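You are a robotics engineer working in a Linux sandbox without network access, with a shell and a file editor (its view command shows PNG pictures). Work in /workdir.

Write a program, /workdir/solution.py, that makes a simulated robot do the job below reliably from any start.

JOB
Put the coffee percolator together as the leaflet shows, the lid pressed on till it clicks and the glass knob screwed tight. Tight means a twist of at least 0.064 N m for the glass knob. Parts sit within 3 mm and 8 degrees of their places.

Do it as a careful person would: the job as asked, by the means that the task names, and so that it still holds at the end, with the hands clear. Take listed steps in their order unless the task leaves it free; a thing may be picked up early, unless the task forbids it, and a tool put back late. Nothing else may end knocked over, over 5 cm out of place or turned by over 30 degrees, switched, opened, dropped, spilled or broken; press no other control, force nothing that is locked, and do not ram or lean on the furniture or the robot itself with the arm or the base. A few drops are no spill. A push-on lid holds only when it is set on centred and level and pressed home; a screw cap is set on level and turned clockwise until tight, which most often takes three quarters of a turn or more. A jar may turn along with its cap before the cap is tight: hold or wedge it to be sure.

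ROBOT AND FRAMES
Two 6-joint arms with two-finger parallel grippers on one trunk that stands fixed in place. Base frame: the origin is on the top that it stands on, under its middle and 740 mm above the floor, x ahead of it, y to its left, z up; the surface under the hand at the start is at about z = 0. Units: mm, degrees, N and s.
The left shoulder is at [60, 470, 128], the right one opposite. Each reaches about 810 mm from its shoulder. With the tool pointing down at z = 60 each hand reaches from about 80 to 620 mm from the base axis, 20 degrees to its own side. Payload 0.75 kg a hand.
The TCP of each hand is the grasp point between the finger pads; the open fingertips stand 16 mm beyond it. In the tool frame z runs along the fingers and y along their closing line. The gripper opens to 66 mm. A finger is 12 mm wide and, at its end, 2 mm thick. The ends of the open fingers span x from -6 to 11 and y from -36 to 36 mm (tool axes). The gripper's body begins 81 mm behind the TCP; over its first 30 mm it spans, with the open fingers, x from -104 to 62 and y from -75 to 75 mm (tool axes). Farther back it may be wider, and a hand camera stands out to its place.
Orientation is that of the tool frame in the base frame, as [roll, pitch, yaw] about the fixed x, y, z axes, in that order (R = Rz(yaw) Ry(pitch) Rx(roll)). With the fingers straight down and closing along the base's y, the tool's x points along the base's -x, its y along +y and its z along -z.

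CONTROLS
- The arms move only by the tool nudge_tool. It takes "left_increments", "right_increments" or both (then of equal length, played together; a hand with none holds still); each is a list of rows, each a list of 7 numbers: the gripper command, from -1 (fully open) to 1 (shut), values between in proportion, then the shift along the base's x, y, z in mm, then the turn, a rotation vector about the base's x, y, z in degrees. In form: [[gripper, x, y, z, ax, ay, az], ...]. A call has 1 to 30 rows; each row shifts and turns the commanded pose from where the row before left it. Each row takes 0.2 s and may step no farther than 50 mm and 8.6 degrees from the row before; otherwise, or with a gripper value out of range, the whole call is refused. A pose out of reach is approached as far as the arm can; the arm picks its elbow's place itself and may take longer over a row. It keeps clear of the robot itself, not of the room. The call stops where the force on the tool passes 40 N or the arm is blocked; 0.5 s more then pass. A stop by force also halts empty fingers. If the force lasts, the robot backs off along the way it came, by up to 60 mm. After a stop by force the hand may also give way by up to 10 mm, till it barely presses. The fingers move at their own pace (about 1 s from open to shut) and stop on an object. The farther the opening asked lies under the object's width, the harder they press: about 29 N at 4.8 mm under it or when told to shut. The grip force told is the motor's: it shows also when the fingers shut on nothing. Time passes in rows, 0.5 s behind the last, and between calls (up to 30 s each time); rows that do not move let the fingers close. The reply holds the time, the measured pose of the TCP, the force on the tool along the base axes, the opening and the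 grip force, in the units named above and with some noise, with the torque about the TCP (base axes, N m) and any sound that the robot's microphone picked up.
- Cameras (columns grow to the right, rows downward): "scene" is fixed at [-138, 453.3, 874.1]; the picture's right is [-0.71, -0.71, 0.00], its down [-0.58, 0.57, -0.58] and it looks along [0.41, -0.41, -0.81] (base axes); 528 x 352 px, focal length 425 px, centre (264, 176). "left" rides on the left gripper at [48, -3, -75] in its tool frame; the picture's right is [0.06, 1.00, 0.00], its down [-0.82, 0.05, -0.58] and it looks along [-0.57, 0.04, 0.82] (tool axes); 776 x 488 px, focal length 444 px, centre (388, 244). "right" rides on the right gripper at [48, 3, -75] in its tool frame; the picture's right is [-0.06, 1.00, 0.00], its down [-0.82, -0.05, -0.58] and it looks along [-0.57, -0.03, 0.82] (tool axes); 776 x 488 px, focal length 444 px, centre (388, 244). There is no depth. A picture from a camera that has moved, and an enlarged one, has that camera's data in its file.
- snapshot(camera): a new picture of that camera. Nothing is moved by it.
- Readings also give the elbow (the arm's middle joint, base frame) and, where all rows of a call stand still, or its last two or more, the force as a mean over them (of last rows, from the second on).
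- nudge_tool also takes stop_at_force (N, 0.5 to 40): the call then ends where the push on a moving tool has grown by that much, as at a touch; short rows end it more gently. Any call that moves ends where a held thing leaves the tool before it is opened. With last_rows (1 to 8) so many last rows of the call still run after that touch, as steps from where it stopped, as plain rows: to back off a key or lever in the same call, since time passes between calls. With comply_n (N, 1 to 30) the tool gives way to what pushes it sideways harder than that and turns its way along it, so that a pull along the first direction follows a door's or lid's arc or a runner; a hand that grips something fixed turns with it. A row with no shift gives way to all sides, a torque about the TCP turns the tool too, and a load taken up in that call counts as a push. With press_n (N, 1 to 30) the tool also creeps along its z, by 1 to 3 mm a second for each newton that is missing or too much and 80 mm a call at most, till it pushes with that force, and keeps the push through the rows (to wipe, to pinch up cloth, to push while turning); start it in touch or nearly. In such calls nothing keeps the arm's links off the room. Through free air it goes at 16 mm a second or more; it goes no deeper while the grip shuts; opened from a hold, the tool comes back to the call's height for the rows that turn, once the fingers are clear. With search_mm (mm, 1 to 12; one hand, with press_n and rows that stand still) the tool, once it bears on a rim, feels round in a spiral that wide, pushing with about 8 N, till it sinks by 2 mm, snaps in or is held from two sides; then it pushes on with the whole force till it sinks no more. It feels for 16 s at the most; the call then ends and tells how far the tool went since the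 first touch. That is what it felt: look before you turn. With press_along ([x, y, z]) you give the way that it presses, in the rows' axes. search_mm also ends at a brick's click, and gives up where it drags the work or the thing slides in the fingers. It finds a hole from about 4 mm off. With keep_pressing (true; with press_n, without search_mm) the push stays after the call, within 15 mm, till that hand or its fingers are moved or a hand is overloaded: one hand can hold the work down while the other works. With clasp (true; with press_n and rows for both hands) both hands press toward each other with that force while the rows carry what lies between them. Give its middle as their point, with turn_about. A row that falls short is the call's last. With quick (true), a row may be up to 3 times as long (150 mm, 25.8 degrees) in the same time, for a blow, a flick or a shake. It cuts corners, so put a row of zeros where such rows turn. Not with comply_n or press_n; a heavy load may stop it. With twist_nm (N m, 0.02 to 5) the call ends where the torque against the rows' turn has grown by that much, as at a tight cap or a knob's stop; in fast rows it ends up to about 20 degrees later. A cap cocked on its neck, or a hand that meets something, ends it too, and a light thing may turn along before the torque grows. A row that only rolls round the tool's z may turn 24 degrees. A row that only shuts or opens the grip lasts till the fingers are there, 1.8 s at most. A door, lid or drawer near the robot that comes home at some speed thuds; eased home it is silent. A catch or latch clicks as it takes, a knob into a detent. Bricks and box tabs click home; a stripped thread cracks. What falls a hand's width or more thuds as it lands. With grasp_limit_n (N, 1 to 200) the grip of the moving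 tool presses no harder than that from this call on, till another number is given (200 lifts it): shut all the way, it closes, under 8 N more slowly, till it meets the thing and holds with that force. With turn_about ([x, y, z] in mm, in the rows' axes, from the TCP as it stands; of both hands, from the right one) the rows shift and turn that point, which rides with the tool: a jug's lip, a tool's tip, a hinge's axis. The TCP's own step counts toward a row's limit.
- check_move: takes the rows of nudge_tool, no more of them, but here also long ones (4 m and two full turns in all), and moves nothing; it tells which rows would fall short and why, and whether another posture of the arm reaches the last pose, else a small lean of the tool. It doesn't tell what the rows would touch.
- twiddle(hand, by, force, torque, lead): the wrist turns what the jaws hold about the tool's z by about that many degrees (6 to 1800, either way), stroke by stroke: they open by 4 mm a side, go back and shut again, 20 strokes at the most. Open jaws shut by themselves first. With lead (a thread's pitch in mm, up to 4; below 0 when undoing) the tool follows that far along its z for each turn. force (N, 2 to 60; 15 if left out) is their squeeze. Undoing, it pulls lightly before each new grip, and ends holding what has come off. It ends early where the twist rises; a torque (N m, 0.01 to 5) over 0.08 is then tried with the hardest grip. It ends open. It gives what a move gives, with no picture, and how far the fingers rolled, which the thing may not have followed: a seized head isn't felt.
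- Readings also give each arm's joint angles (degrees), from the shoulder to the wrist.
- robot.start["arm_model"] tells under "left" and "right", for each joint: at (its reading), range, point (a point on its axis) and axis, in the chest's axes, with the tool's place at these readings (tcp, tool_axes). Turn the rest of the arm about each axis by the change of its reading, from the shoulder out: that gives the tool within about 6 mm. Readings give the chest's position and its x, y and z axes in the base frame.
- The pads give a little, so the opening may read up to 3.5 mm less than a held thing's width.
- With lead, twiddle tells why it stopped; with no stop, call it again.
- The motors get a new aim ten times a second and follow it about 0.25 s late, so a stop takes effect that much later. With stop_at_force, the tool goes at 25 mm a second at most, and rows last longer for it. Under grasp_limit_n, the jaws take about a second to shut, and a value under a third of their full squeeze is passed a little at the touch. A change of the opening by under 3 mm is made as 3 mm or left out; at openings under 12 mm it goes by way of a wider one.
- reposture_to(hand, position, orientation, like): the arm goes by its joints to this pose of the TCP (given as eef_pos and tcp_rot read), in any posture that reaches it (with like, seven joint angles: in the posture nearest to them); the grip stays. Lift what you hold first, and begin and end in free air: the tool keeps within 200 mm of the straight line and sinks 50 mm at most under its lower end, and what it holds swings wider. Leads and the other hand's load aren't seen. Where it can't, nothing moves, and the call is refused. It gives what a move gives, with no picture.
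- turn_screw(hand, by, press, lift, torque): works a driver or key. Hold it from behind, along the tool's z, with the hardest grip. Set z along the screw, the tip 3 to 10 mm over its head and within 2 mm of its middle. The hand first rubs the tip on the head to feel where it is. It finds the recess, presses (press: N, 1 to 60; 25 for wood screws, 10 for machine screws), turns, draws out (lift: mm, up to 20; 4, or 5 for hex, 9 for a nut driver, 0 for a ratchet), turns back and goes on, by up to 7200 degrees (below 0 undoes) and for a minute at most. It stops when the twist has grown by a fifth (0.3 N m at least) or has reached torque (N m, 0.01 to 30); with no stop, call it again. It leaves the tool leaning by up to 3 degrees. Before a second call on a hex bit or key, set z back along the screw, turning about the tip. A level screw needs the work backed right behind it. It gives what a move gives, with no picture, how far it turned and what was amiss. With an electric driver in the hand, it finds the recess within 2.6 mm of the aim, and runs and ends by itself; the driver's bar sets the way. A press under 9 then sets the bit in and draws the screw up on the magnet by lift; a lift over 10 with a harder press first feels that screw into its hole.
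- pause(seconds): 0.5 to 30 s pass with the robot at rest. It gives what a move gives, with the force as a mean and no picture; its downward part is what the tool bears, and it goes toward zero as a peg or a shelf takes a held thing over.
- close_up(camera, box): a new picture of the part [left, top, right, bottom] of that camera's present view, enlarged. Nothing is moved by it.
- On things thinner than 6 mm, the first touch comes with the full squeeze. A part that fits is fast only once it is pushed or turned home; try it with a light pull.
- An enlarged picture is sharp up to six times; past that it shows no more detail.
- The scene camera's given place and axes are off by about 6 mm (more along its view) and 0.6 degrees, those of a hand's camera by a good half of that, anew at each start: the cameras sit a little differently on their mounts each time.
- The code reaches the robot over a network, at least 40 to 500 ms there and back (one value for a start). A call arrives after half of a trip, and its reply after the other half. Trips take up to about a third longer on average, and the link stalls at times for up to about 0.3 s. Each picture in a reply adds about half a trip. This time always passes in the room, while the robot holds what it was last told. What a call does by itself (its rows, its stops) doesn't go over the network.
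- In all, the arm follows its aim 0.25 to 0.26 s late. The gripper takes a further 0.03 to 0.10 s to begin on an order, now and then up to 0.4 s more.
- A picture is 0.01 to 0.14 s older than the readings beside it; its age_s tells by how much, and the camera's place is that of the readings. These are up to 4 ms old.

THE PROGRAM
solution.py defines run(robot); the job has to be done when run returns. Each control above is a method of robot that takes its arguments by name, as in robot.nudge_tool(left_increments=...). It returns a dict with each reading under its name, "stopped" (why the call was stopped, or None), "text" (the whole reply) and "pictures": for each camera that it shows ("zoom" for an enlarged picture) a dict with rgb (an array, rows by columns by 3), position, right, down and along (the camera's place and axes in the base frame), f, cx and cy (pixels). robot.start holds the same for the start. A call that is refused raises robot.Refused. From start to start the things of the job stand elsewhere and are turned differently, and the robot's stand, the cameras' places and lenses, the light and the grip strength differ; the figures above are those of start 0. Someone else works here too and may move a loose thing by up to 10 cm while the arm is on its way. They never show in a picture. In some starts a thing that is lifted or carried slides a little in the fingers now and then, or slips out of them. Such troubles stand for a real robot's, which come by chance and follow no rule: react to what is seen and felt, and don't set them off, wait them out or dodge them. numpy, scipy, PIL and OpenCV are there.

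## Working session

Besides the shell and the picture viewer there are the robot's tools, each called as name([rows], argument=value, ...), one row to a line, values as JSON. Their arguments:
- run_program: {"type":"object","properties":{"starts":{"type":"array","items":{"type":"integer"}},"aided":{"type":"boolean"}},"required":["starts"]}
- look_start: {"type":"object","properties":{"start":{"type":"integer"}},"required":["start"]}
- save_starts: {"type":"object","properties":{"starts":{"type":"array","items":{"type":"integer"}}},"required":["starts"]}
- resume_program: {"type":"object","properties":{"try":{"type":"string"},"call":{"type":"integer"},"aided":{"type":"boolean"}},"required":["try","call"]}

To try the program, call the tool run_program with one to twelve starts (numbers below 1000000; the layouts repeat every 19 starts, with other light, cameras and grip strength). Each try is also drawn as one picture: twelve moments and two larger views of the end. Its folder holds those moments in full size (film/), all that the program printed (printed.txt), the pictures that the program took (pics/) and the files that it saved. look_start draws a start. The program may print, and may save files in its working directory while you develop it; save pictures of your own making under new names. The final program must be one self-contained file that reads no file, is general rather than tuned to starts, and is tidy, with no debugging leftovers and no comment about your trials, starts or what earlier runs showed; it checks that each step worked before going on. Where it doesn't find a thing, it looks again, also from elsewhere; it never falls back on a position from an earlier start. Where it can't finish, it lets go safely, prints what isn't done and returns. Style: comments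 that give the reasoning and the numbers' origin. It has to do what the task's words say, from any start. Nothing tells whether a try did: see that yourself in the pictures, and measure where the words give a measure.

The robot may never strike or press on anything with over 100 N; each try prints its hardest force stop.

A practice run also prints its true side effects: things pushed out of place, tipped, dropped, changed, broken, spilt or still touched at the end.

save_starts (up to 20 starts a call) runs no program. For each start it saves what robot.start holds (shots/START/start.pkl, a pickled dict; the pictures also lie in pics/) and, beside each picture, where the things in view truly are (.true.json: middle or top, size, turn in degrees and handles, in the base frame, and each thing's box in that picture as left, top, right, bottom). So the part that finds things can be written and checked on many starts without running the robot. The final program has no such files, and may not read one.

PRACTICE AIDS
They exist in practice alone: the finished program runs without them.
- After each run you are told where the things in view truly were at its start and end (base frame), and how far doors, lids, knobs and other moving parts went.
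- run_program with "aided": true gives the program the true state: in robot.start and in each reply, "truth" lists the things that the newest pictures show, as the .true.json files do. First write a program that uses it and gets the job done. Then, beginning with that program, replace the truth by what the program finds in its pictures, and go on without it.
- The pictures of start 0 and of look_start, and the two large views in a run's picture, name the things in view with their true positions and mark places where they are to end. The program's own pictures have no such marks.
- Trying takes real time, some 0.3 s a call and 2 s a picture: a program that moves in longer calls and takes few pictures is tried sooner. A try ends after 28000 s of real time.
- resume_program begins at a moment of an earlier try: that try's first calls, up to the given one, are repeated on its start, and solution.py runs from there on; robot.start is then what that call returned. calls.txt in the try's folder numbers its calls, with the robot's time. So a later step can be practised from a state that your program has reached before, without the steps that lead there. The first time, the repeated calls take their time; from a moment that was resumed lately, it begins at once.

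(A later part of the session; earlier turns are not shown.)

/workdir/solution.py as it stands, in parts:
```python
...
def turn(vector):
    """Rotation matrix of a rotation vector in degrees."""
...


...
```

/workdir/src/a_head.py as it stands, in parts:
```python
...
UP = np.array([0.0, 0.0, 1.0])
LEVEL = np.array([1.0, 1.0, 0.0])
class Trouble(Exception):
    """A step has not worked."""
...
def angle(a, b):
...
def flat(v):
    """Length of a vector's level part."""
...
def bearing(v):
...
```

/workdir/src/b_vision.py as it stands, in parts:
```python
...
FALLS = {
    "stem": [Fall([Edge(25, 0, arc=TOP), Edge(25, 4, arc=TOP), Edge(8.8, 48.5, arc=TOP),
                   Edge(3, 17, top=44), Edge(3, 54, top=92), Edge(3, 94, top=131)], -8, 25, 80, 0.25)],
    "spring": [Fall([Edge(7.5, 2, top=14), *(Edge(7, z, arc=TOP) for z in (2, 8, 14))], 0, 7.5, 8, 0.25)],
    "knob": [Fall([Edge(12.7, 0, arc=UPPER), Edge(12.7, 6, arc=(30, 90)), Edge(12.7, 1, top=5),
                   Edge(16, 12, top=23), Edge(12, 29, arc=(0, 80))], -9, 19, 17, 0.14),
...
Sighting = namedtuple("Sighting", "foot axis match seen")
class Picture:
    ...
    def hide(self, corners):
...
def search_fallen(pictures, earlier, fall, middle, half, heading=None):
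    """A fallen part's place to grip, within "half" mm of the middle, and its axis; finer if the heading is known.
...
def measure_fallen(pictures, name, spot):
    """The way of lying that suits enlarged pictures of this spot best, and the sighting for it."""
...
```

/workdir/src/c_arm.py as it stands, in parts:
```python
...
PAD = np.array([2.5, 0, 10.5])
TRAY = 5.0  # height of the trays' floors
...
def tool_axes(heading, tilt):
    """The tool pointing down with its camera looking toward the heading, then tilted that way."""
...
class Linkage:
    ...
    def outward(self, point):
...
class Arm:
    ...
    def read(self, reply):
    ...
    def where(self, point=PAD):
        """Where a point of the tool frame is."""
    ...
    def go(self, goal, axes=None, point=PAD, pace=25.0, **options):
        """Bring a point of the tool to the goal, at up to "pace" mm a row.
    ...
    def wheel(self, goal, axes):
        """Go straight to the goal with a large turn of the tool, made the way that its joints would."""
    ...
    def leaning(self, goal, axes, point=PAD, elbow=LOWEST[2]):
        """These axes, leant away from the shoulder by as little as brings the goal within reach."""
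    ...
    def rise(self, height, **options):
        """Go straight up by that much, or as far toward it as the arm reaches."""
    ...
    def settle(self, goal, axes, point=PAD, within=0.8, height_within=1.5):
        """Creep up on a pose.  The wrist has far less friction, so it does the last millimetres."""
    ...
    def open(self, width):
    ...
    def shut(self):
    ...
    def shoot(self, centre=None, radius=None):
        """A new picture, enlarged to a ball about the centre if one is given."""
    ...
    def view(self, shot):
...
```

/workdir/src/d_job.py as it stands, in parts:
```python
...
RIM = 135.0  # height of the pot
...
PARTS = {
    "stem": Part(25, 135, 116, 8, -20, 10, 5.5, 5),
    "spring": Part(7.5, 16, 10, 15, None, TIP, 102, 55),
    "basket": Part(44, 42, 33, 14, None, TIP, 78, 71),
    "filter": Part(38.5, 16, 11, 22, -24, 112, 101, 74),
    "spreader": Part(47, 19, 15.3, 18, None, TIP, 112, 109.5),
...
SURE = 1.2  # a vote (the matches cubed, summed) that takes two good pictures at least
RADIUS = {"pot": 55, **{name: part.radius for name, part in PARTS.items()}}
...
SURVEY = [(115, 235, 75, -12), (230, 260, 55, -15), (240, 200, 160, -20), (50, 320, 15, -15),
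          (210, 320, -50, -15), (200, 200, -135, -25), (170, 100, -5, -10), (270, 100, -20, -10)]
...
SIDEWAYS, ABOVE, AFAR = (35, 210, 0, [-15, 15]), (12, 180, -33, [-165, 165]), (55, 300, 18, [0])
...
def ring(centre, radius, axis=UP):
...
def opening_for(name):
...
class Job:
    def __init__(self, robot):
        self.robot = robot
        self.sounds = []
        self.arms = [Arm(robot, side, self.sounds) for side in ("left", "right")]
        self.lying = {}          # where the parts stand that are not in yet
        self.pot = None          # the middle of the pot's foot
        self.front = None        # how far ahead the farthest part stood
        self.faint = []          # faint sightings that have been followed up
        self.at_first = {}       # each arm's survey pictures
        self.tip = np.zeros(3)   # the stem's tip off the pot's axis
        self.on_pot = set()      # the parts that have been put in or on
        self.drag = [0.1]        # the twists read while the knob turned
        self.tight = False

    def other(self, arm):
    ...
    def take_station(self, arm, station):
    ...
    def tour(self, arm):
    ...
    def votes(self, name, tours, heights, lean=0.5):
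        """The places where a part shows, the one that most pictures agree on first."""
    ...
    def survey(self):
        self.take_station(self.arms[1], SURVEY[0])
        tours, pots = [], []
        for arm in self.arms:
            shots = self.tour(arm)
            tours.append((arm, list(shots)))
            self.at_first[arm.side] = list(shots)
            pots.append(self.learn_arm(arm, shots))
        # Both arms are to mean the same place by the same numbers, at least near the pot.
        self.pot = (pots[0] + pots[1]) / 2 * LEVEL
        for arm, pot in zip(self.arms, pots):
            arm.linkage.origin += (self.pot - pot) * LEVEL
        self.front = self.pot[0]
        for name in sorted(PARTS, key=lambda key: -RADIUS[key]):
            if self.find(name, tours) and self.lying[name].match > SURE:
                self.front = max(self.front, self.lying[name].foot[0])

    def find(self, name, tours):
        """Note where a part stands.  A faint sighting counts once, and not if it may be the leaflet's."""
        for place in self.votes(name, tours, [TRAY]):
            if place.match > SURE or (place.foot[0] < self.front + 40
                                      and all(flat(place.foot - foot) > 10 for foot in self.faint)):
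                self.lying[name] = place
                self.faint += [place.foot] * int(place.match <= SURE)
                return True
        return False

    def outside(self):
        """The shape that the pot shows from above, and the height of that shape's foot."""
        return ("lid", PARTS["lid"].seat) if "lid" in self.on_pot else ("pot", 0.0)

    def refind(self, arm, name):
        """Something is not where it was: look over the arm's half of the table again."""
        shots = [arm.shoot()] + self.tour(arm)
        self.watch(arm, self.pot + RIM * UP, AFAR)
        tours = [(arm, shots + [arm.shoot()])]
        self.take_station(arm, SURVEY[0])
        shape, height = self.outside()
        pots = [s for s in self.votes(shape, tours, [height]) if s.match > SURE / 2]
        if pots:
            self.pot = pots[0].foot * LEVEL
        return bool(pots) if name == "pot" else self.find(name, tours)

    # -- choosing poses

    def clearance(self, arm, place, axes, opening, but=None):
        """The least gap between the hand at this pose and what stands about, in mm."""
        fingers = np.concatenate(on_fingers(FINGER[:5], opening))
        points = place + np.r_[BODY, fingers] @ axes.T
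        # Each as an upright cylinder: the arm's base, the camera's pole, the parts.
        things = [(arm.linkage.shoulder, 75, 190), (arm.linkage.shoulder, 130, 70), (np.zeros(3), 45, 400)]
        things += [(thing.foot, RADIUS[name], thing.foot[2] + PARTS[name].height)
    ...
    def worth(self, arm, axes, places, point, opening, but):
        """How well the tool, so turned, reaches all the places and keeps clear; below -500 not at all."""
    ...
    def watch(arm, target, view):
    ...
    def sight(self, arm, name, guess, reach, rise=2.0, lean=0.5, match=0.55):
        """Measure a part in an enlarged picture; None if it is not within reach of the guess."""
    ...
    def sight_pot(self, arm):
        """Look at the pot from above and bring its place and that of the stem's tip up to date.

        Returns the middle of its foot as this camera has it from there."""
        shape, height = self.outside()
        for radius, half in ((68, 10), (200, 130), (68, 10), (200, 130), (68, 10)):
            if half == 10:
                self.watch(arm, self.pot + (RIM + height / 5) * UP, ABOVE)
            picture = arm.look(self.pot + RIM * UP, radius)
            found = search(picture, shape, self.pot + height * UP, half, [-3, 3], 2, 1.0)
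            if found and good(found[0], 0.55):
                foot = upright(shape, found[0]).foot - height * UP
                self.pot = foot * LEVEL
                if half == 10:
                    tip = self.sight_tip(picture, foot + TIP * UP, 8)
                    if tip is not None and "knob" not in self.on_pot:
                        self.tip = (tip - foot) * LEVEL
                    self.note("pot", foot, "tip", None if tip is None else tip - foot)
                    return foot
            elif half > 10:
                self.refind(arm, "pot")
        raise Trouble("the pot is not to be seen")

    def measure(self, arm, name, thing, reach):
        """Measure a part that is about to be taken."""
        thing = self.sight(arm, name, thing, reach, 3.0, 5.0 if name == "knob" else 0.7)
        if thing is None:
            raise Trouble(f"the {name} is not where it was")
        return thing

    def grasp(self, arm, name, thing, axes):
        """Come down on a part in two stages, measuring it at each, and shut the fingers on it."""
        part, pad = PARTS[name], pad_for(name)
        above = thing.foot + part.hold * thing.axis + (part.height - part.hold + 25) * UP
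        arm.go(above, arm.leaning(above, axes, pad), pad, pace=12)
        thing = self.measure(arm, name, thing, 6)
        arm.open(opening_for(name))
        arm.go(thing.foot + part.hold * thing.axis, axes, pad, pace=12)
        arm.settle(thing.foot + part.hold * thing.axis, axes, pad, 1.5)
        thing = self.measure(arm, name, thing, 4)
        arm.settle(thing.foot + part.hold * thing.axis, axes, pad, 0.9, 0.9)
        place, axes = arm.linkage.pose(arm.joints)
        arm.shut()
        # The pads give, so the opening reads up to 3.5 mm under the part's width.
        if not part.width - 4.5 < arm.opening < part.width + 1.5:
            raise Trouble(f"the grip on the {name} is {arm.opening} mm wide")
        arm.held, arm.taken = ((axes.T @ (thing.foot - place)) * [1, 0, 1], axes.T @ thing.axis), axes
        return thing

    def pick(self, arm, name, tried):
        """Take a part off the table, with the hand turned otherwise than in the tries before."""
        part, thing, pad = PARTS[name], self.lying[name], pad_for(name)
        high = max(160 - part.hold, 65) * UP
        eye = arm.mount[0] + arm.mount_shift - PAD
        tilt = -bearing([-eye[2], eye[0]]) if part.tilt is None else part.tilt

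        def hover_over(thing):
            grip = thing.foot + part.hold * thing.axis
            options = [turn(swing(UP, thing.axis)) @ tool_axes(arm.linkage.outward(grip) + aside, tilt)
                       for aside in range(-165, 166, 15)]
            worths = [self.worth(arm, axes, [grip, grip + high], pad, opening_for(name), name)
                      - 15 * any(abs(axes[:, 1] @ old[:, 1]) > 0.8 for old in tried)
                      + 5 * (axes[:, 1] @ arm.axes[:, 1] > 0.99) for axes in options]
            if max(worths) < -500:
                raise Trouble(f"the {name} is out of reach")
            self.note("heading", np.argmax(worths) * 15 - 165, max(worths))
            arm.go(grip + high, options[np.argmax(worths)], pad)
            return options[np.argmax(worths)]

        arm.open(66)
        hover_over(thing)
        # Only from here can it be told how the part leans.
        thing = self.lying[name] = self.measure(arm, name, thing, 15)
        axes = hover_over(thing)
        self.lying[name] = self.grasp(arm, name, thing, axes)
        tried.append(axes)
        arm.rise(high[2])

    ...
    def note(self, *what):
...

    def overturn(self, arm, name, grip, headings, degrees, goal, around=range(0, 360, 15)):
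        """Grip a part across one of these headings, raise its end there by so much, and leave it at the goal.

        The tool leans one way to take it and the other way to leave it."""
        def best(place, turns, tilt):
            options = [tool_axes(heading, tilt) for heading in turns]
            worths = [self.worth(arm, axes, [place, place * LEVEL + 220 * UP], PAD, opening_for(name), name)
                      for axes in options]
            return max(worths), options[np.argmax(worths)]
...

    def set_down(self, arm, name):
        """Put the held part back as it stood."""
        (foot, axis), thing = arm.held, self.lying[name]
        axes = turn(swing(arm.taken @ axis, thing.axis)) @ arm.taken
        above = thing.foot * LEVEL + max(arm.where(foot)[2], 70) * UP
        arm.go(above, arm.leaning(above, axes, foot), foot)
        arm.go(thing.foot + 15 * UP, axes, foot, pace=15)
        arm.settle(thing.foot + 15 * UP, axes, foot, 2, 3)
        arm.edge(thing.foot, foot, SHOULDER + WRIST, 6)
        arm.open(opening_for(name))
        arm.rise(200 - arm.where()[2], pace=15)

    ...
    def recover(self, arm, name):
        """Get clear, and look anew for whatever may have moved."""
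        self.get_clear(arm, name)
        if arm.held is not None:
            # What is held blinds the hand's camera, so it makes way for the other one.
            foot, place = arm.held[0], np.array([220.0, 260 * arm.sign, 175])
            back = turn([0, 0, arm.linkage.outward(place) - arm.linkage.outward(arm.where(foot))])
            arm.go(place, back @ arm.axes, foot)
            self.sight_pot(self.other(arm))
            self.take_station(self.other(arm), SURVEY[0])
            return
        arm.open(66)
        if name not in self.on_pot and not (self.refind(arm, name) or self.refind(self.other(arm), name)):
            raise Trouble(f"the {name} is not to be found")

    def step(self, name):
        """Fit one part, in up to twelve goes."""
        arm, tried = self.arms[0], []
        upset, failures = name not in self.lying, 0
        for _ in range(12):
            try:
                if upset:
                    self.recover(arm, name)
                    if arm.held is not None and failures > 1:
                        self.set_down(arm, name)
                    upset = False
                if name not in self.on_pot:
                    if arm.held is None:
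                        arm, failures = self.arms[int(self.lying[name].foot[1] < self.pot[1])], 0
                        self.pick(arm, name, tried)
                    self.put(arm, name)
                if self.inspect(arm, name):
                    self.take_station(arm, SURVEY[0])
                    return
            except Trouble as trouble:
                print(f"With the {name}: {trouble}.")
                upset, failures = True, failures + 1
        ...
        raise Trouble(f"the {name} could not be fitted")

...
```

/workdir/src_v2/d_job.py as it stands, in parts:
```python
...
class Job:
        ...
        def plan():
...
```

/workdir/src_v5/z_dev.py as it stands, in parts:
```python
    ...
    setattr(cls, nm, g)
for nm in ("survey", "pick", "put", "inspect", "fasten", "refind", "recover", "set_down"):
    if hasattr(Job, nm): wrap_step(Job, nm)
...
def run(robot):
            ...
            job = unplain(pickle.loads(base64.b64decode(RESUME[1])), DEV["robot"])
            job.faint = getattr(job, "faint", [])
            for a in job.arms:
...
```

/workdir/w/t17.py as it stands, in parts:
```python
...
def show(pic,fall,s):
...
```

```bash
cd /workdir; python3 - <<'EOF'
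p='src/d_job.py'; s=open(p).read()
def rep(a,b):
    global s
    assert s.count(a)==1,(s.count(a),a); s=s.replace(a,b)
def cut(a,b,new):
    global s
    i=s.index(a); j=s.index(b,i); s=s[:i]+new+s[j:]
rep('''        self.faint = []          # faint sightings that have been followed up
''','''        self.homes = {}          # where parts were last taken from
        self.missed = []         # places where a close look didn't find the part in hand
''')
rep('''            if self.find(name, tours) and self.lying[name].match > SURE:
                self.front = max(self.front, self.lying[name].foot[0])
''','''            place = self.find(name, tours)
            if place.match > 0:
                self.lying[name] = place
            if place.match > SURE:
                self.front = max(self.front, place.foot[0])
''')
cut('    def find(self, name, tours):','    def outside(self):','''    def find(self, name, tours):
        """Where a part most likely stands, with a match of 0 if it doesn't show.

        A place counts less for each miss there, and a faint one not at all if it may be on the leaflet."""
        places = [s._replace(match=s.match * 0.3 ** sum(flat(s.foot - foot) < 10 for foot in self.missed))
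                  for s in self.votes(name, tours, [TRAY]) if s.match > SURE or s.foot[0] < self.front + 40]
        return max(places, key=lambda s: s.match, default=Sighting(None, UP, 0, 0))

''')
cut('    def refind(self, arm, name):','    # -- choosing poses','''    def look_round(self, arm):
        """New pictures of the arm's half of the table; the pot's place is brought up to date."""
        shots = self.tour(arm)
        self.watch(arm, self.pot + RIM * UP, AFAR)
        shots.append(arm.shoot())
        self.take_station(arm, SURVEY[0])
        shape, height = self.outside()
        pots = [s for s in self.votes(shape, [(arm, shots)], [height]) if s.match > SURE / 2]
        if pots:
            self.pot = pots[0].foot * LEVEL
        return shots

    def look_closely(self, arm, name, spot):
        """Enlarged pictures of a spot from 280 mm, from up to three sides."""
        shots = []
        for aside in (-100, 0, 100):
            axes = tool_axes(arm.linkage.outward(spot) + aside, -15)
            goal = spot + axes @ (PAD - arm.mount[0] - 280 * arm.mount[1][:, 2])
            axes = arm.leaning(goal, axes)
            if self.worth(arm, axes, [goal], PAD, 66, name) > -20:
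                arm.go(goal, axes)
                shots.append(arm.shoot(spot, 50 + PARTS[name].height / 3))
        return shots

    def refind(self, arm, name):
        """A part is not where it was: look with this camera, then the other, then whether it has fallen."""
        tours = []
        for each in (arm, self.other(arm)):
            tours.append((each, self.look_round(each)))
            place = self.find(name, tours)
            if place.match > SURE:
                break
        else:
            if name in FALLS and name in self.homes:
                place = self.find(name, tours + [(arm, self.rescue(arm, name, tours[0][1]))])
        if place.match == 0:
            raise Trouble(f"the {name} is not to be found")
        self.lying[name] = place

''')
rep('''                self.refind(arm, "pot")
''','''                self.look_round(arm)
''')
rep('''        thing = self.sight(arm, name, thing, reach, 3.0, 5.0 if name == "knob" else 0.7)
        if thing is None:
            raise Trouble(f"the {name} is not where it was")
        return thing
''','''        seen = self.sight(arm, name, thing, reach, 3.0, 5.0 if name == "knob" else 0.7)
        if seen is None:
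            self.missed.append(thing.foot)
            raise Trouble(f"the {name} is not where it was")
        return seen

    @staticmethod
    def shut_on(arm, name, goal, pad):
        """Shut the fingers if the pad has got to the goal, and check that they have the part."""
        miss = np.linalg.norm(goal - arm.where(pad))
        Job.note(None, "shut", name, goal - arm.where(pad))
        if miss > 3.5:
            raise Trouble(f"the hand stays {miss:.0f} mm off the {name}")
        arm.shut()
        # The pads give, so the opening reads up to 3.5 mm under the part's width.
        if not -4.5 < arm.opening - PARTS[name].width < 3:
            raise Trouble(f"the grip on the {name} is {arm.opening} mm wide")
''')
rep('''        arm.shut()
        # The pads give, so the opening reads up to 3.5 mm under the part's width.
        if not part.width - 4.5 < arm.opening < part.width + 1.5:
            raise Trouble(f"the grip on the {name} is {arm.opening} mm wide")
''','''        self.shut_on(arm, name, thing.foot + part.hold * thing.axis, pad)
''')
rep('''        self.lying[name] = self.grasp(arm, name, thing, axes)
        tried.append(axes)
''','''        self.homes[name] = thing.foot
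        tried.append(axes)
        self.lying[name] = self.grasp(arm, name, thing, axes)
''')
cut('    def overturn(self','    def set_down(self','''    def overturn(self, arm, name, grip, headings, degrees, goal):
        """Grip a part across one of these headings, raise its end there by so much, and leave it at the goal.

        The tool leans one way to take it and the other way to leave it, and turns 220 mm up."""
        def best(place, turns, tilt):
            options = [tool_axes(heading, tilt) for heading in turns]
            worths = [self.worth(arm, axes, [place, place * LEVEL + 220 * UP], PAD, opening_for(name), name)
                      for axes in options]
            return max(worths), options[np.argmax(worths)]

        def come_down(place, axes):
            arm.wheel(place * LEVEL + 220 * UP, axes)
            arm.go(place + 30 * UP, axes, pace=15)
            arm.settle(place + 30 * UP, axes, PAD, 2, 3)
            arm.go(place + 5 * UP, axes, pace=6)
            arm.settle(place, axes, PAD, 1.5)
            self.note("at", arm.where() - place, arm.joints)

        plans = [best(grip, np.add(headings, 90 + 90 * side), side * lean)
                 + best(goal, range(0, 360, 15), side * (lean - degrees))
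                 for side in (-1, 1) for lean in range(15, 61, 5)]
        first, take, second, leave = max(plans, key=lambda plan: 9 * min(plan[::2]) + sum(plan[::2]))
        self.note("overturn", first, second, angle(-take[:, 2], UP), angle(-leave[:, 2], UP), take[2, 0])
        if min(first, second) < -20:
            raise Trouble(f"there is no room to stand the {name} up")
        arm.open(opening_for(name))
        come_down(grip, take)
        self.shut_on(arm, name, grip, PAD)
        arm.rise(220 - arm.where()[2], pace=15)
        come_down(goal, leave)
        arm.open(opening_for(name))
        arm.rise(220 - arm.where()[2], pace=15)
        arm.open(66)
        arm.wheel(goal * LEVEL + 220 * UP, tool_axes(arm.linkage.outward(goal), -10))

    def rescue(self, arm, name, shots):
        """Look for a part lying where nothing lay at first, and stand it up; returns close pictures of it."""
        now, then = ([arm.view(shot) for shot in group] for group in (shots, self.at_first[arm.side]))
        home = self.homes[name]
        for picture in then:
            picture.hide(np.r_[ring(home, RADIUS[name] + 4), ring(home + 20 * UP, RADIUS[name] + 4)])
        spot = max((search_fallen(now, then, fall, home, 190) for fall in FALLS[name]), key=lambda s: s.match).foot
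        # Where a part that is in has stood, the tray is flat and free.
        home = min([self.homes[key] for key in self.on_pot] or [home], key=lambda foot: flat(foot - spot))
        for _ in range(4):
            shots = self.look_closely(arm, name, spot)
            if len(shots) < 2 or self.find(name, [(arm, shots)]).match > SURE / 2:
                break
            fall, thing = measure_fallen([arm.view(shot) for shot in shots], name, spot)
            self.note("fallen", spot, thing.foot, bearing(thing.axis), angle(thing.axis, UP), thing.match)
            if thing.match < 0.7:
                break
            print(f"The {name} has fallen over, and is stood up.")
            # The last 2.5 mm it rights itself.  A knob that is more than on its side is laid on that first.
            degrees = angle(thing.axis, UP) - (150 / fall.hold if fall.slope > -20 else 99)
            spot = home + (fall.hold + 2.5) * UP
            headings = bearing(thing.axis) + np.arange(0, 360, {"spring": 180}.get(name, 360) if fall.slope > -90 else 30)
            # The leaning fingers' ends are to stay above the tray.
            self.overturn(arm, name, np.maximum(thing.foot, [-1e3, -1e3, 14]), headings, degrees, spot)
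            spot = home + 15 * UP
        self.take_station(arm, SURVEY[0])
        return shots

''')
rep('''        if name not in self.on_pot and not (self.refind(arm, name) or self.refind(self.other(arm), name)):
            raise Trouble(f"the {name} is not to be found")
''','''        if name not in self.on_pot:
            self.refind(arm, name)
''')
rep('''        arm, tried = self.arms[0], []
''','''        arm, tried, self.missed = self.arms[0], [], []
''')
open(p,'w').write(s)
p='src/z_dev.py'; s=open(p).read()
rep('job.faint = getattr(job, "faint", [])','job.missed = getattr(job, "missed", []); job.homes = getattr(job, "homes", {})')
rep('"recover", "set_down")','"recover", "set_down", "rescue")')
open(p,'w').write(s)
EOF
grep -n "self.homes\[name\]\|on_pot" src/d_job.py | head -30
```

```text
81:        self.on_pot = set()      # the parts that have been put in or on
139:        taken = {key: s.foot for key, s in self.lying.items() if key not in self.on_pot}
184:        return ("lid", PARTS["lid"].seat) if "lid" in self.on_pot else ("pot", 0.0)
234:                   for name, thing in self.lying.items() if name != but and name not in self.on_pot]
289:                    if tip is not None and "knob" not in self.on_pot:
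358:        self.homes[name] = thing.foot
473:        self.on_pot.add(name)
524:            self.on_pot.discard(name)
574:        home = self.homes[name]
579:        home = min([self.homes[key] for key in self.on_pot] or [home], key=lambda foot: flat(foot - spot))
616:                self.on_pot.add(name)
618:        if arm.held is None or name in self.on_pot:
634:        if name not in self.on_pot:
648:                if name not in self.on_pot:
```

```bash
cd /workdir; python3 - <<'EOF'
p='src/d_job.py'; s=open(p).read()
s=s.replace('''        shots = self.tour(arm)
        self.watch(arm, self.pot + RIM * UP, AFAR)''','''        shots = [arm.shoot()] + self.tour(arm)
        self.watch(arm, self.pot + RIM * UP, AFAR)''')
open(p,'w').write(s)
EOF
cat > w/topple.py <<'EOF'

_pick = Job.pick; DONE = set()
def pick(job, A, name, tried):
    if name not in FALLS or name in DONE: return _pick(job, A, name, tried)
    DONE.add(name); rng = np.random.default_rng(int(abs(job.pot[0] * 100 + job.pot[1] * 1000)) + len(DONE))
    twice = rng.random() < .5
    hold, deg, h = dict(spring=(9, 85, 26), knob=(17, 105 if twice else 90, 38 if twice else 27), stem=(70, 90, 52))[name]
    c = job.lying[name].foot * LEVEL; A.open(66)
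    A.go(c + 185 * UP, tool_axes(A.linkage.outward(c), -15)); job.lying[name] = job.measure(A, name, job.lying[name], 15)
    job.homes[name] = job.lying[name].foot; c = job.lying[name].foot * LEVEL
    way = turn([0, 0, rng.uniform(90, 270)]) @ [1, 0, 0]; like = turn([0, 0, rng.uniform(0, 360)]) @ [1, 0, 0]
    job.worth = lambda arm, axes, *a: min(Job.worth(job, arm, axes, *a), 20) + 4 * (axes[:, 2] @ like)
    try: job.overturn(A, name, job.lying[name].foot + hold * UP, range(0, 360, 30), deg, c + h * UP + way * (30 if name == "stem" else 0))
    finally: del job.worth
    raise Trouble("TEST: toppled on purpose")
Job.pick = pick
EOF
w/mk.sh; cat w/topple.py >> solution.py
```

```text
1564 solution.py
```

run_program(starts=[0,2,3,4,5,6])

```text
start 0: the program ran to its end; ended at 3278 s after 1422 calls; force stops 1, the hardest at 42 N; side effects: none; picture: runs/032_start0/film.png
truly, at the start (base frame, mm): percolator pot middle [200.0, 15.0, 68.0], turned -92.0 degrees; pump stem middle [349.0, 201.0, 73.0], turned -91.0 degrees; coil spring middle [294.0, 213.0, 13.0], turned 109.0 degrees; coffee basket middle [169.0, -176.0, 26.0], turned -34.0 degrees; mesh filter middle [184.0, 244.0, 13.0], turned -84.0 degrees; water spreader middle [300.0, 289.0, 15.0], turned -91.0 degrees; percolator lid middle [307.0, -220.0, 21.0], turned -90.0 degrees; glass knob middle [174.0, -338.0, 16.0], turned -144.0 degrees; pump tray middle [264.0, 252.0, 7.0], turned -91.0 degrees; basket tray middle [245.0, -220.0, 6.0], turned -90.0 degrees; percolator leaflet middle [531.0, 12.0, 133.0], turned -94.0 degrees
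truly, at the end (base frame, mm): percolator pot middle [200.0, 15.0, 68.0], turned -92.0 degrees; pump stem middle [201.0, 21.0, 72.0], turned -179.0 degrees; coil spring middle [322.0, 151.0, 12.0], turned 67.0 degrees; coffee basket middle [169.0, -176.0, 26.0], turned -34.0 degrees; mesh filter middle [180.0, 218.0, 13.0], turned -81.0 degrees; water spreader middle [293.0, 269.0, 15.0], turned -87.0 degrees; percolator lid middle [307.0, -220.0, 21.0], turned -90.0 degrees; glass knob middle [174.0, -338.0, 16.0], turned -144.0 degrees; pump tray middle [260.0, 229.0, 7.0], turned -87.0 degrees; basket tray middle [245.0, -220.0, 6.0], turned -90.0 degrees
With the stem: TEST: toppled on purpose.
The stem has fallen over, and is stood up.
With the stem: the hand stays 4 mm off the stem.
The stem has fallen over, and is stood up.
With the stem: the grip on the stem is 18.3 mm wide.
The stem has fallen over, and is stood up.
With the stem: the grip on the stem is 19.9 mm wide.
With the spring: the spring is not where it was.
With the spring: the spring is not where it was.
With the spring: the spring is not where it was.
The spring has fallen over, and is stood up.
With the spring: the hand stays 4 mm off the spring.
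The spring has fallen over, and is stood up.
With the spring: the grip on the spring is 0.0 mm wide.
The spring has fallen over, and is stood up.
With the spring: the grip on the spring is 0.0 mm wide.
The spring has fallen over, and is stood up.
With the spring: the left arm was stopped: stopped in row 2 (left hand): the force on the tool passed its limit at 42 N (the readings are from after the stop); the commanded pose is now the measured one.
The spring has fallen over, and is stood up.
With the spring: the hand stays 4 mm off the spring.
The spring has fallen over, and is stood up.
With the spring: the hand stays 4 mm off the spring.
The spring has fallen over, and is stood up.
With the spring: the hand stays 4 mm off the spring.
The spring has fallen over, and is stood up.
With the spring: the grip on the spring is 0.0 mm wide.
The spring has fallen over, and is stood up.
With the spring: the hand stays 4 mm off the spring.
Not done, since the spring could not be fitted.  Still to be fitted: spring, basket, filter, spreader, lid, knob.

start 2: the program ran to its end; ended at 1946 s after 934 calls; force stops 0; side effects: none; picture: runs/032_start2/film.png
truly, at the start (base frame, mm): percolator pot middle [274.0, -51.0, 68.0], turned 32.0 degrees; pump stem middle [393.0, 167.0, 73.0], turned -95.0 degrees; coil spring middle [250.0, 171.0, 13.0], turned -47.0 degrees; coffee basket middle [187.0, -266.0, 26.0], turned -82.0 degrees; mesh filter middle [240.0, 262.0, 13.0], turned -95.0 degrees; water spreader middle [350.0, 259.0, 15.0], turned -95.0 degrees; percolator lid middle [325.0, -278.0, 21.0], turned -82.0 degrees; glass knob middle [220.0, -345.0, 21.0], turned -148.0 degrees; pump tray middle [312.0, 224.0, 7.0], turned -95.0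 degrees; percolator leaflet middle [577.0, -54.0, 133.0], turned -87.0 degrees; basket tray middle [264.0, -287.0, 6.0], turned -82.0 degrees
truly, at the end (base frame, mm): percolator pot middle [273.0, -55.0, 68.0], turned 31.0 degrees; water spreader middle [268.0, -58.0, 119.0], turned 111.0 degrees; percolator lid middle [267.0, -58.0, 143.0], turned 169.0 degrees; glass knob middle [267.0, -58.0, 169.0], turned -23.0 degrees; basket tray middle [264.0, -287.0, 6.0], turned -82.0 degrees; pump tray middle [312.0, 224.0, 7.0], turned -95.0 degrees
With the stem: TEST: toppled on purpose.
The stem has fallen over, and is stood up.
With the spring: TEST: toppled on purpose.
The spring has fallen over, and is stood up.
With the filter: the filter is not where it was.
With the knob: TEST: toppled on purpose.
The knob has fallen over, and is stood up.
The percolator is put together, the lid clicked home and the knob tight.

start 3: the program ran to its end; ended at 3843 s after 1734 calls; force stops 0; side effects: none; picture: runs/032_start3/film.png
truly, at the start (base frame, mm): percolator pot middle [189.0, 12.0, 68.0], turned 23.0 degrees; pump stem middle [278.0, 207.0, 73.0], turned -90.0 degrees; coil spring middle [132.0, 195.0, 13.0], turned 25.0 degrees; coffee basket middle [98.0, -175.0, 26.0], turned -94.0 degrees; mesh filter middle [115.0, 267.0, 13.0], turned 171.0 degrees; water spreader middle [228.0, 295.0, 15.0], turned -90.0 degrees; percolator lid middle [228.0, -180.0, 21.0], turned -80.0 degrees; glass knob middle [154.0, -333.0, 16.0], turned 143.0 degrees; percolator leaflet middle [465.0, 143.0, 133.0], turned -87.0 degrees; pump tray middle [193.0, 257.0, 7.0], turned -90.0 degrees; basket tray middle [169.0, -212.0, 6.0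], turned -94.0 degrees
truly, at the end (base frame, mm): percolator pot middle [187.0, 12.0, 68.0], turned 17.0 degrees; water spreader middle [181.0, 9.0, 119.0], turned 107.0 degrees; percolator lid middle [181.0, 10.0, 143.0], turned -71.0 degrees; glass knob middle [181.0, 10.0, 169.0], turned -101.0 degrees; pump tray middle [193.0, 257.0, 7.0], turned -90.0 degrees; basket tray middle [169.0, -212.0, 6.0], turned -94.0 degrees; percolator leaflet middle [465.0, 143.0, 133.0], turned -87.0 degrees
With the stem: TEST: toppled on purpose.
The stem has fallen over, and is stood up.
With the spring: TEST: toppled on purpose.
The spring has fallen over, and is stood up.
With the knob: TEST: toppled on purpose.
The knob has fallen over, and is stood up.
With the knob: the hand stays 67 mm off the knob.
The knob has fallen over, and is stood up.
With the knob: the hand stays 66 mm off the knob.
The knob has fallen over, and is stood up.
With the knob: the hand stays 64 mm off the knob.
The knob has fallen over, and is stood up.
With the knob: the hand stays 66 mm off the knob.
The knob has fallen over, and is stood up.
With the knob: the hand stays 66 mm off the knob.
The knob has fallen over, and is stood up.
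With the knob: the hand stays 64 mm off the knob.
The knob has fallen over, and is stood up.
With the knob: the hand stays 65 mm off the knob.
The knob has fallen over, and is stood up.
With the knob: the hand stays 65 mm off the knob.
The knob has fallen over, and is stood up.
With the knob: the hand stays 64 mm off the knob.
The knob has fallen over, and is stood up.
With the knob: the right arm was stopped: stopped in row 10 (right hand): the held thing left the tool; the commanded pose is now the measured one.
Not done, since the knob could not be fitted.  Still to be fitted: knob.

start 4: the program ran to its end; ended at 3479 s after 1402 calls; force stops 0; side effects: none; picture: runs/032_start4/film.png
truly, at the start (base frame, mm): percolator pot middle [302.0, -22.0, 68.0], turned -19.0 degrees; pump stem middle [381.0, 212.0, 73.0], turned -92.0 degrees; coil spring middle [248.0, 219.0, 13.0], turned 0.0 degrees; coffee basket middle [206.0, -208.0, 26.0], turned 98.0 degrees; mesh filter middle [224.0, 299.0, 13.0], turned -92.0 degrees; water spreader middle [334.0, 302.0, 15.0], turned -92.0 degrees; percolator lid middle [337.0, -198.0, 21.0], turned 103.0 degrees; glass knob middle [233.0, -336.0, 18.0], turned 25.0 degrees; pump tray middle [297.0, 265.0, 7.0], turned -92.0 degrees; basket tray middle [294.0, -224.0, 6.0], turned -88.0 degrees; percolator leaflet middle [572.0, 0.0, 133.0], turned -92.0 degrees
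truly, at the end (base frame, mm): percolator pot middle [303.0, -21.0, 68.0], turned -19.0 degrees; percolator lid middle [297.0, -19.0, 143.0], turned 92.0 degrees; glass knob middle [262.0, -382.0, 16.0], turned -117.0 degrees; basket tray middle [294.0, -224.0, 6.0], turned -88.0 degrees; pump tray middle [298.0, 265.0, 7.0], turned -92.0 degrees
With the stem: TEST: toppled on purpose.
The stem has fallen over, and is stood up.
With the spring: the grip on the spring is 0.0 mm wide.
With the knob: TEST: toppled on purpose.
The knob has fallen over, and is stood up.
With the knob: there is no room to stand the knob up.
The knob has fallen over, and is stood up.
With the knob: there is no room to stand the knob up.
The knob has fallen over, and is stood up.
With the knob: there is no room to stand the knob up.
The knob has fallen over, and is stood up.
With the knob: there is no room to stand the knob up.
The knob has fallen over, and is stood up.
With the knob: there is no room to stand the knob up.
The knob has fallen over, and is stood up.
With the knob: there is no room to stand the knob up.
The knob has fallen over, and is stood up.
With the knob: there is no room to stand the knob up.
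The knob has fallen over, and is stood up.
With the knob: there is no room to stand the knob up.
The knob has fallen over, and is stood up.
With the knob: there is no room to stand the knob up.
The knob has fallen over, and is stood up.
With the knob: there is no room to stand the knob up.
The knob has fallen over, and is stood up.
With the knob: there is no room to stand the knob up.
Not done, since the knob could not be fitted.  Still to be fitted: knob.

start 5: the program ran to its end; ended at 2768 s after 994 calls; force stops 0; side effects: none; picture: runs/032_start5/film.png
truly, at the start (base frame, mm): percolator pot middle [178.0, -54.0, 68.0], turned 21.0 degrees; pump stem middle [283.0, 142.0, 73.0], turned -88.0 degrees; coil spring middle [161.0, 141.0, 13.0], turned 87.0 degrees; coffee basket middle [129.0, -236.0, 26.0], turned -92.0 degrees; mesh filter middle [121.0, 219.0, 13.0], turned -88.0 degrees; water spreader middle [231.0, 229.0, 15.0], turned -88.0 degrees; percolator lid middle [277.0, -253.0, 21.0], turned -72.0 degrees; glass knob middle [120.0, -327.0, 21.0], turned -75.0 degrees; percolator leaflet middle [475.0, 57.0, 133.0], turned -93.0 degrees; pump tray middle [197.0, 189.0, 7.0], turned -88.0 degrees; basket tray middle [201.0, -271.0, 6.0], turned -92.0 degrees
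truly, at the end (base frame, mm): percolator pot middle [178.0, -54.0, 68.0], turned 21.0 degrees; pump stem middle [225.0, 57.0, 17.0], turned -174.0 degrees; coil spring middle [161.0, 141.0, 13.0], turned 87.0 degrees; coffee basket middle [129.0, -236.0, 26.0], turned -92.0 degrees; mesh filter middle [121.0, 219.0, 13.0], turned -88.0 degrees; water spreader middle [231.0, 229.0, 15.0], turned -88.0 degrees; percolator lid middle [277.0, -253.0, 21.0], turned -72.0 degrees; glass knob middle [120.0, -327.0, 21.0], turned -75.0 degrees; basket tray middle [201.0, -271.0, 6.0], turned -92.0 degrees; pump tray middle [197.0, 189.0, 7.0], turned -88.0 degrees; percolator leaflet middle [475.0, 57.0, 133.0], turned -93.0 degrees
With the stem: TEST: toppled on purpose.
The stem has fallen over, and is stood up.
The stem has fallen over, and is stood up.
With the stem: the grip on the stem is 0.0 mm wide.
The stem has fallen over, and is stood up.
With the stem: there is no room to stand the stem up.
The stem has fallen over, and is stood up.
With the stem: there is no room to stand the stem up.
The stem has fallen over, and is stood up.
With the stem: there is no room to stand the stem up.
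The stem has fallen over, and is stood up.
With the stem: there is no room to stand the stem up.
The stem has fallen over, and is stood up.
With the stem: there is no room to stand the stem up.
The stem has fallen over, and is stood up.
With the stem: there is no room to stand the stem up.
The stem has fallen over, and is stood up.
With the stem: there is no room to stand the stem up.
The stem has fallen over, and is stood up.
With the stem: there is no room to stand the stem up.
The stem has fallen over, and is stood up.
With the stem: there is no room to stand the stem up.
The stem has fallen over, and is stood up.
With the stem: there is no room to stand the stem up.
Not done, since the stem could not be fitted.  Still to be fitted: stem, spring, basket, filter, spreader, lid, knob.

start 6: the program ran to its end; ended at 2168 s after 988 calls; force stops 0; side effects: none; picture: runs/032_start6/film.png
truly, at the start (base frame, mm): percolator pot middle [256.0, 5.0, 68.0], turned -148.0 degrees; pump stem middle [331.0, 225.0, 73.0], turned -87.0 degrees; coffee basket middle [188.0, -223.0, 26.0], turned -88.0 degrees; mesh filter middle [170.0, 226.0, 13.0], turned 119.0 degrees; water spreader middle [276.0, 310.0, 15.0], turned -87.0 degrees; percolator lid middle [325.0, -250.0, 21.0], turned -88.0 degrees; percolator leaflet middle [529.0, -23.0, 133.0], turned -93.0 degrees; basket tray middle [263.0, -253.0, 6.0], turned -88.0 degrees; pump tray middle [243.0, 270.0, 7.0], turned -87.0 degrees
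truly, at the end (base frame, mm): percolator pot middle [258.0, 6.0, 68.0], turned -147.0 degrees; water spreader middle [264.0, 10.0, 119.0], turned 125.0 degrees; percolator lid middle [264.0, 10.0, 143.0], turned -57.0 degrees; glass knob middle [264.0, 10.0, 169.0], turned -2.0 degrees; pump tray middle [243.0, 270.0, 7.0], turned -87.0 degrees; basket tray middle [263.0, -253.0, 6.0], turned -88.0 degrees
With the stem: TEST: toppled on purpose.
The stem has fallen over, and is stood up.
With the spring: TEST: toppled on purpose.
The spring has fallen over, and is stood up.
With the knob: TEST: toppled on purpose.
The knob has fallen over, and is stood up.
The percolator is put together, the lid clicked home and the knob tight.
```

```bash
cd /workdir; ls; wc -l src/*.py; cat w/mk.sh; cat w/lg.sh
```

```text
pics
runs
shots
solution.py
src
src_v1
src_v2
src_v3
src_v4
src_v5
start0
w
   57 src/a_head.py
  326 src/b_vision.py
  381 src/c_arm.py
  685 src/d_job.py
  115 src/z_dev.py
 1564 total
#!/bin/bash
cd /workdir
if [ "$1" = final ]; then cat src/[a-y]_*.py > solution.py; else cat src/[a-z]_*.py > solution.py; fi
python3 -m py_compile solution.py && wc -l solution.py; rm -rf __pycache__
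#!/bin/bash
grep -v -E "  pic |^        edge" /workdir/runs/$1/log.txt | sed 's/array//g; s/np.float64//g; s/\(\.[0-9][0-9]\)[0-9]*/\1/g; s/  */ /g; s/\[ /[/g; s/[(),]//g' | cut -c1-${2:-190}
```

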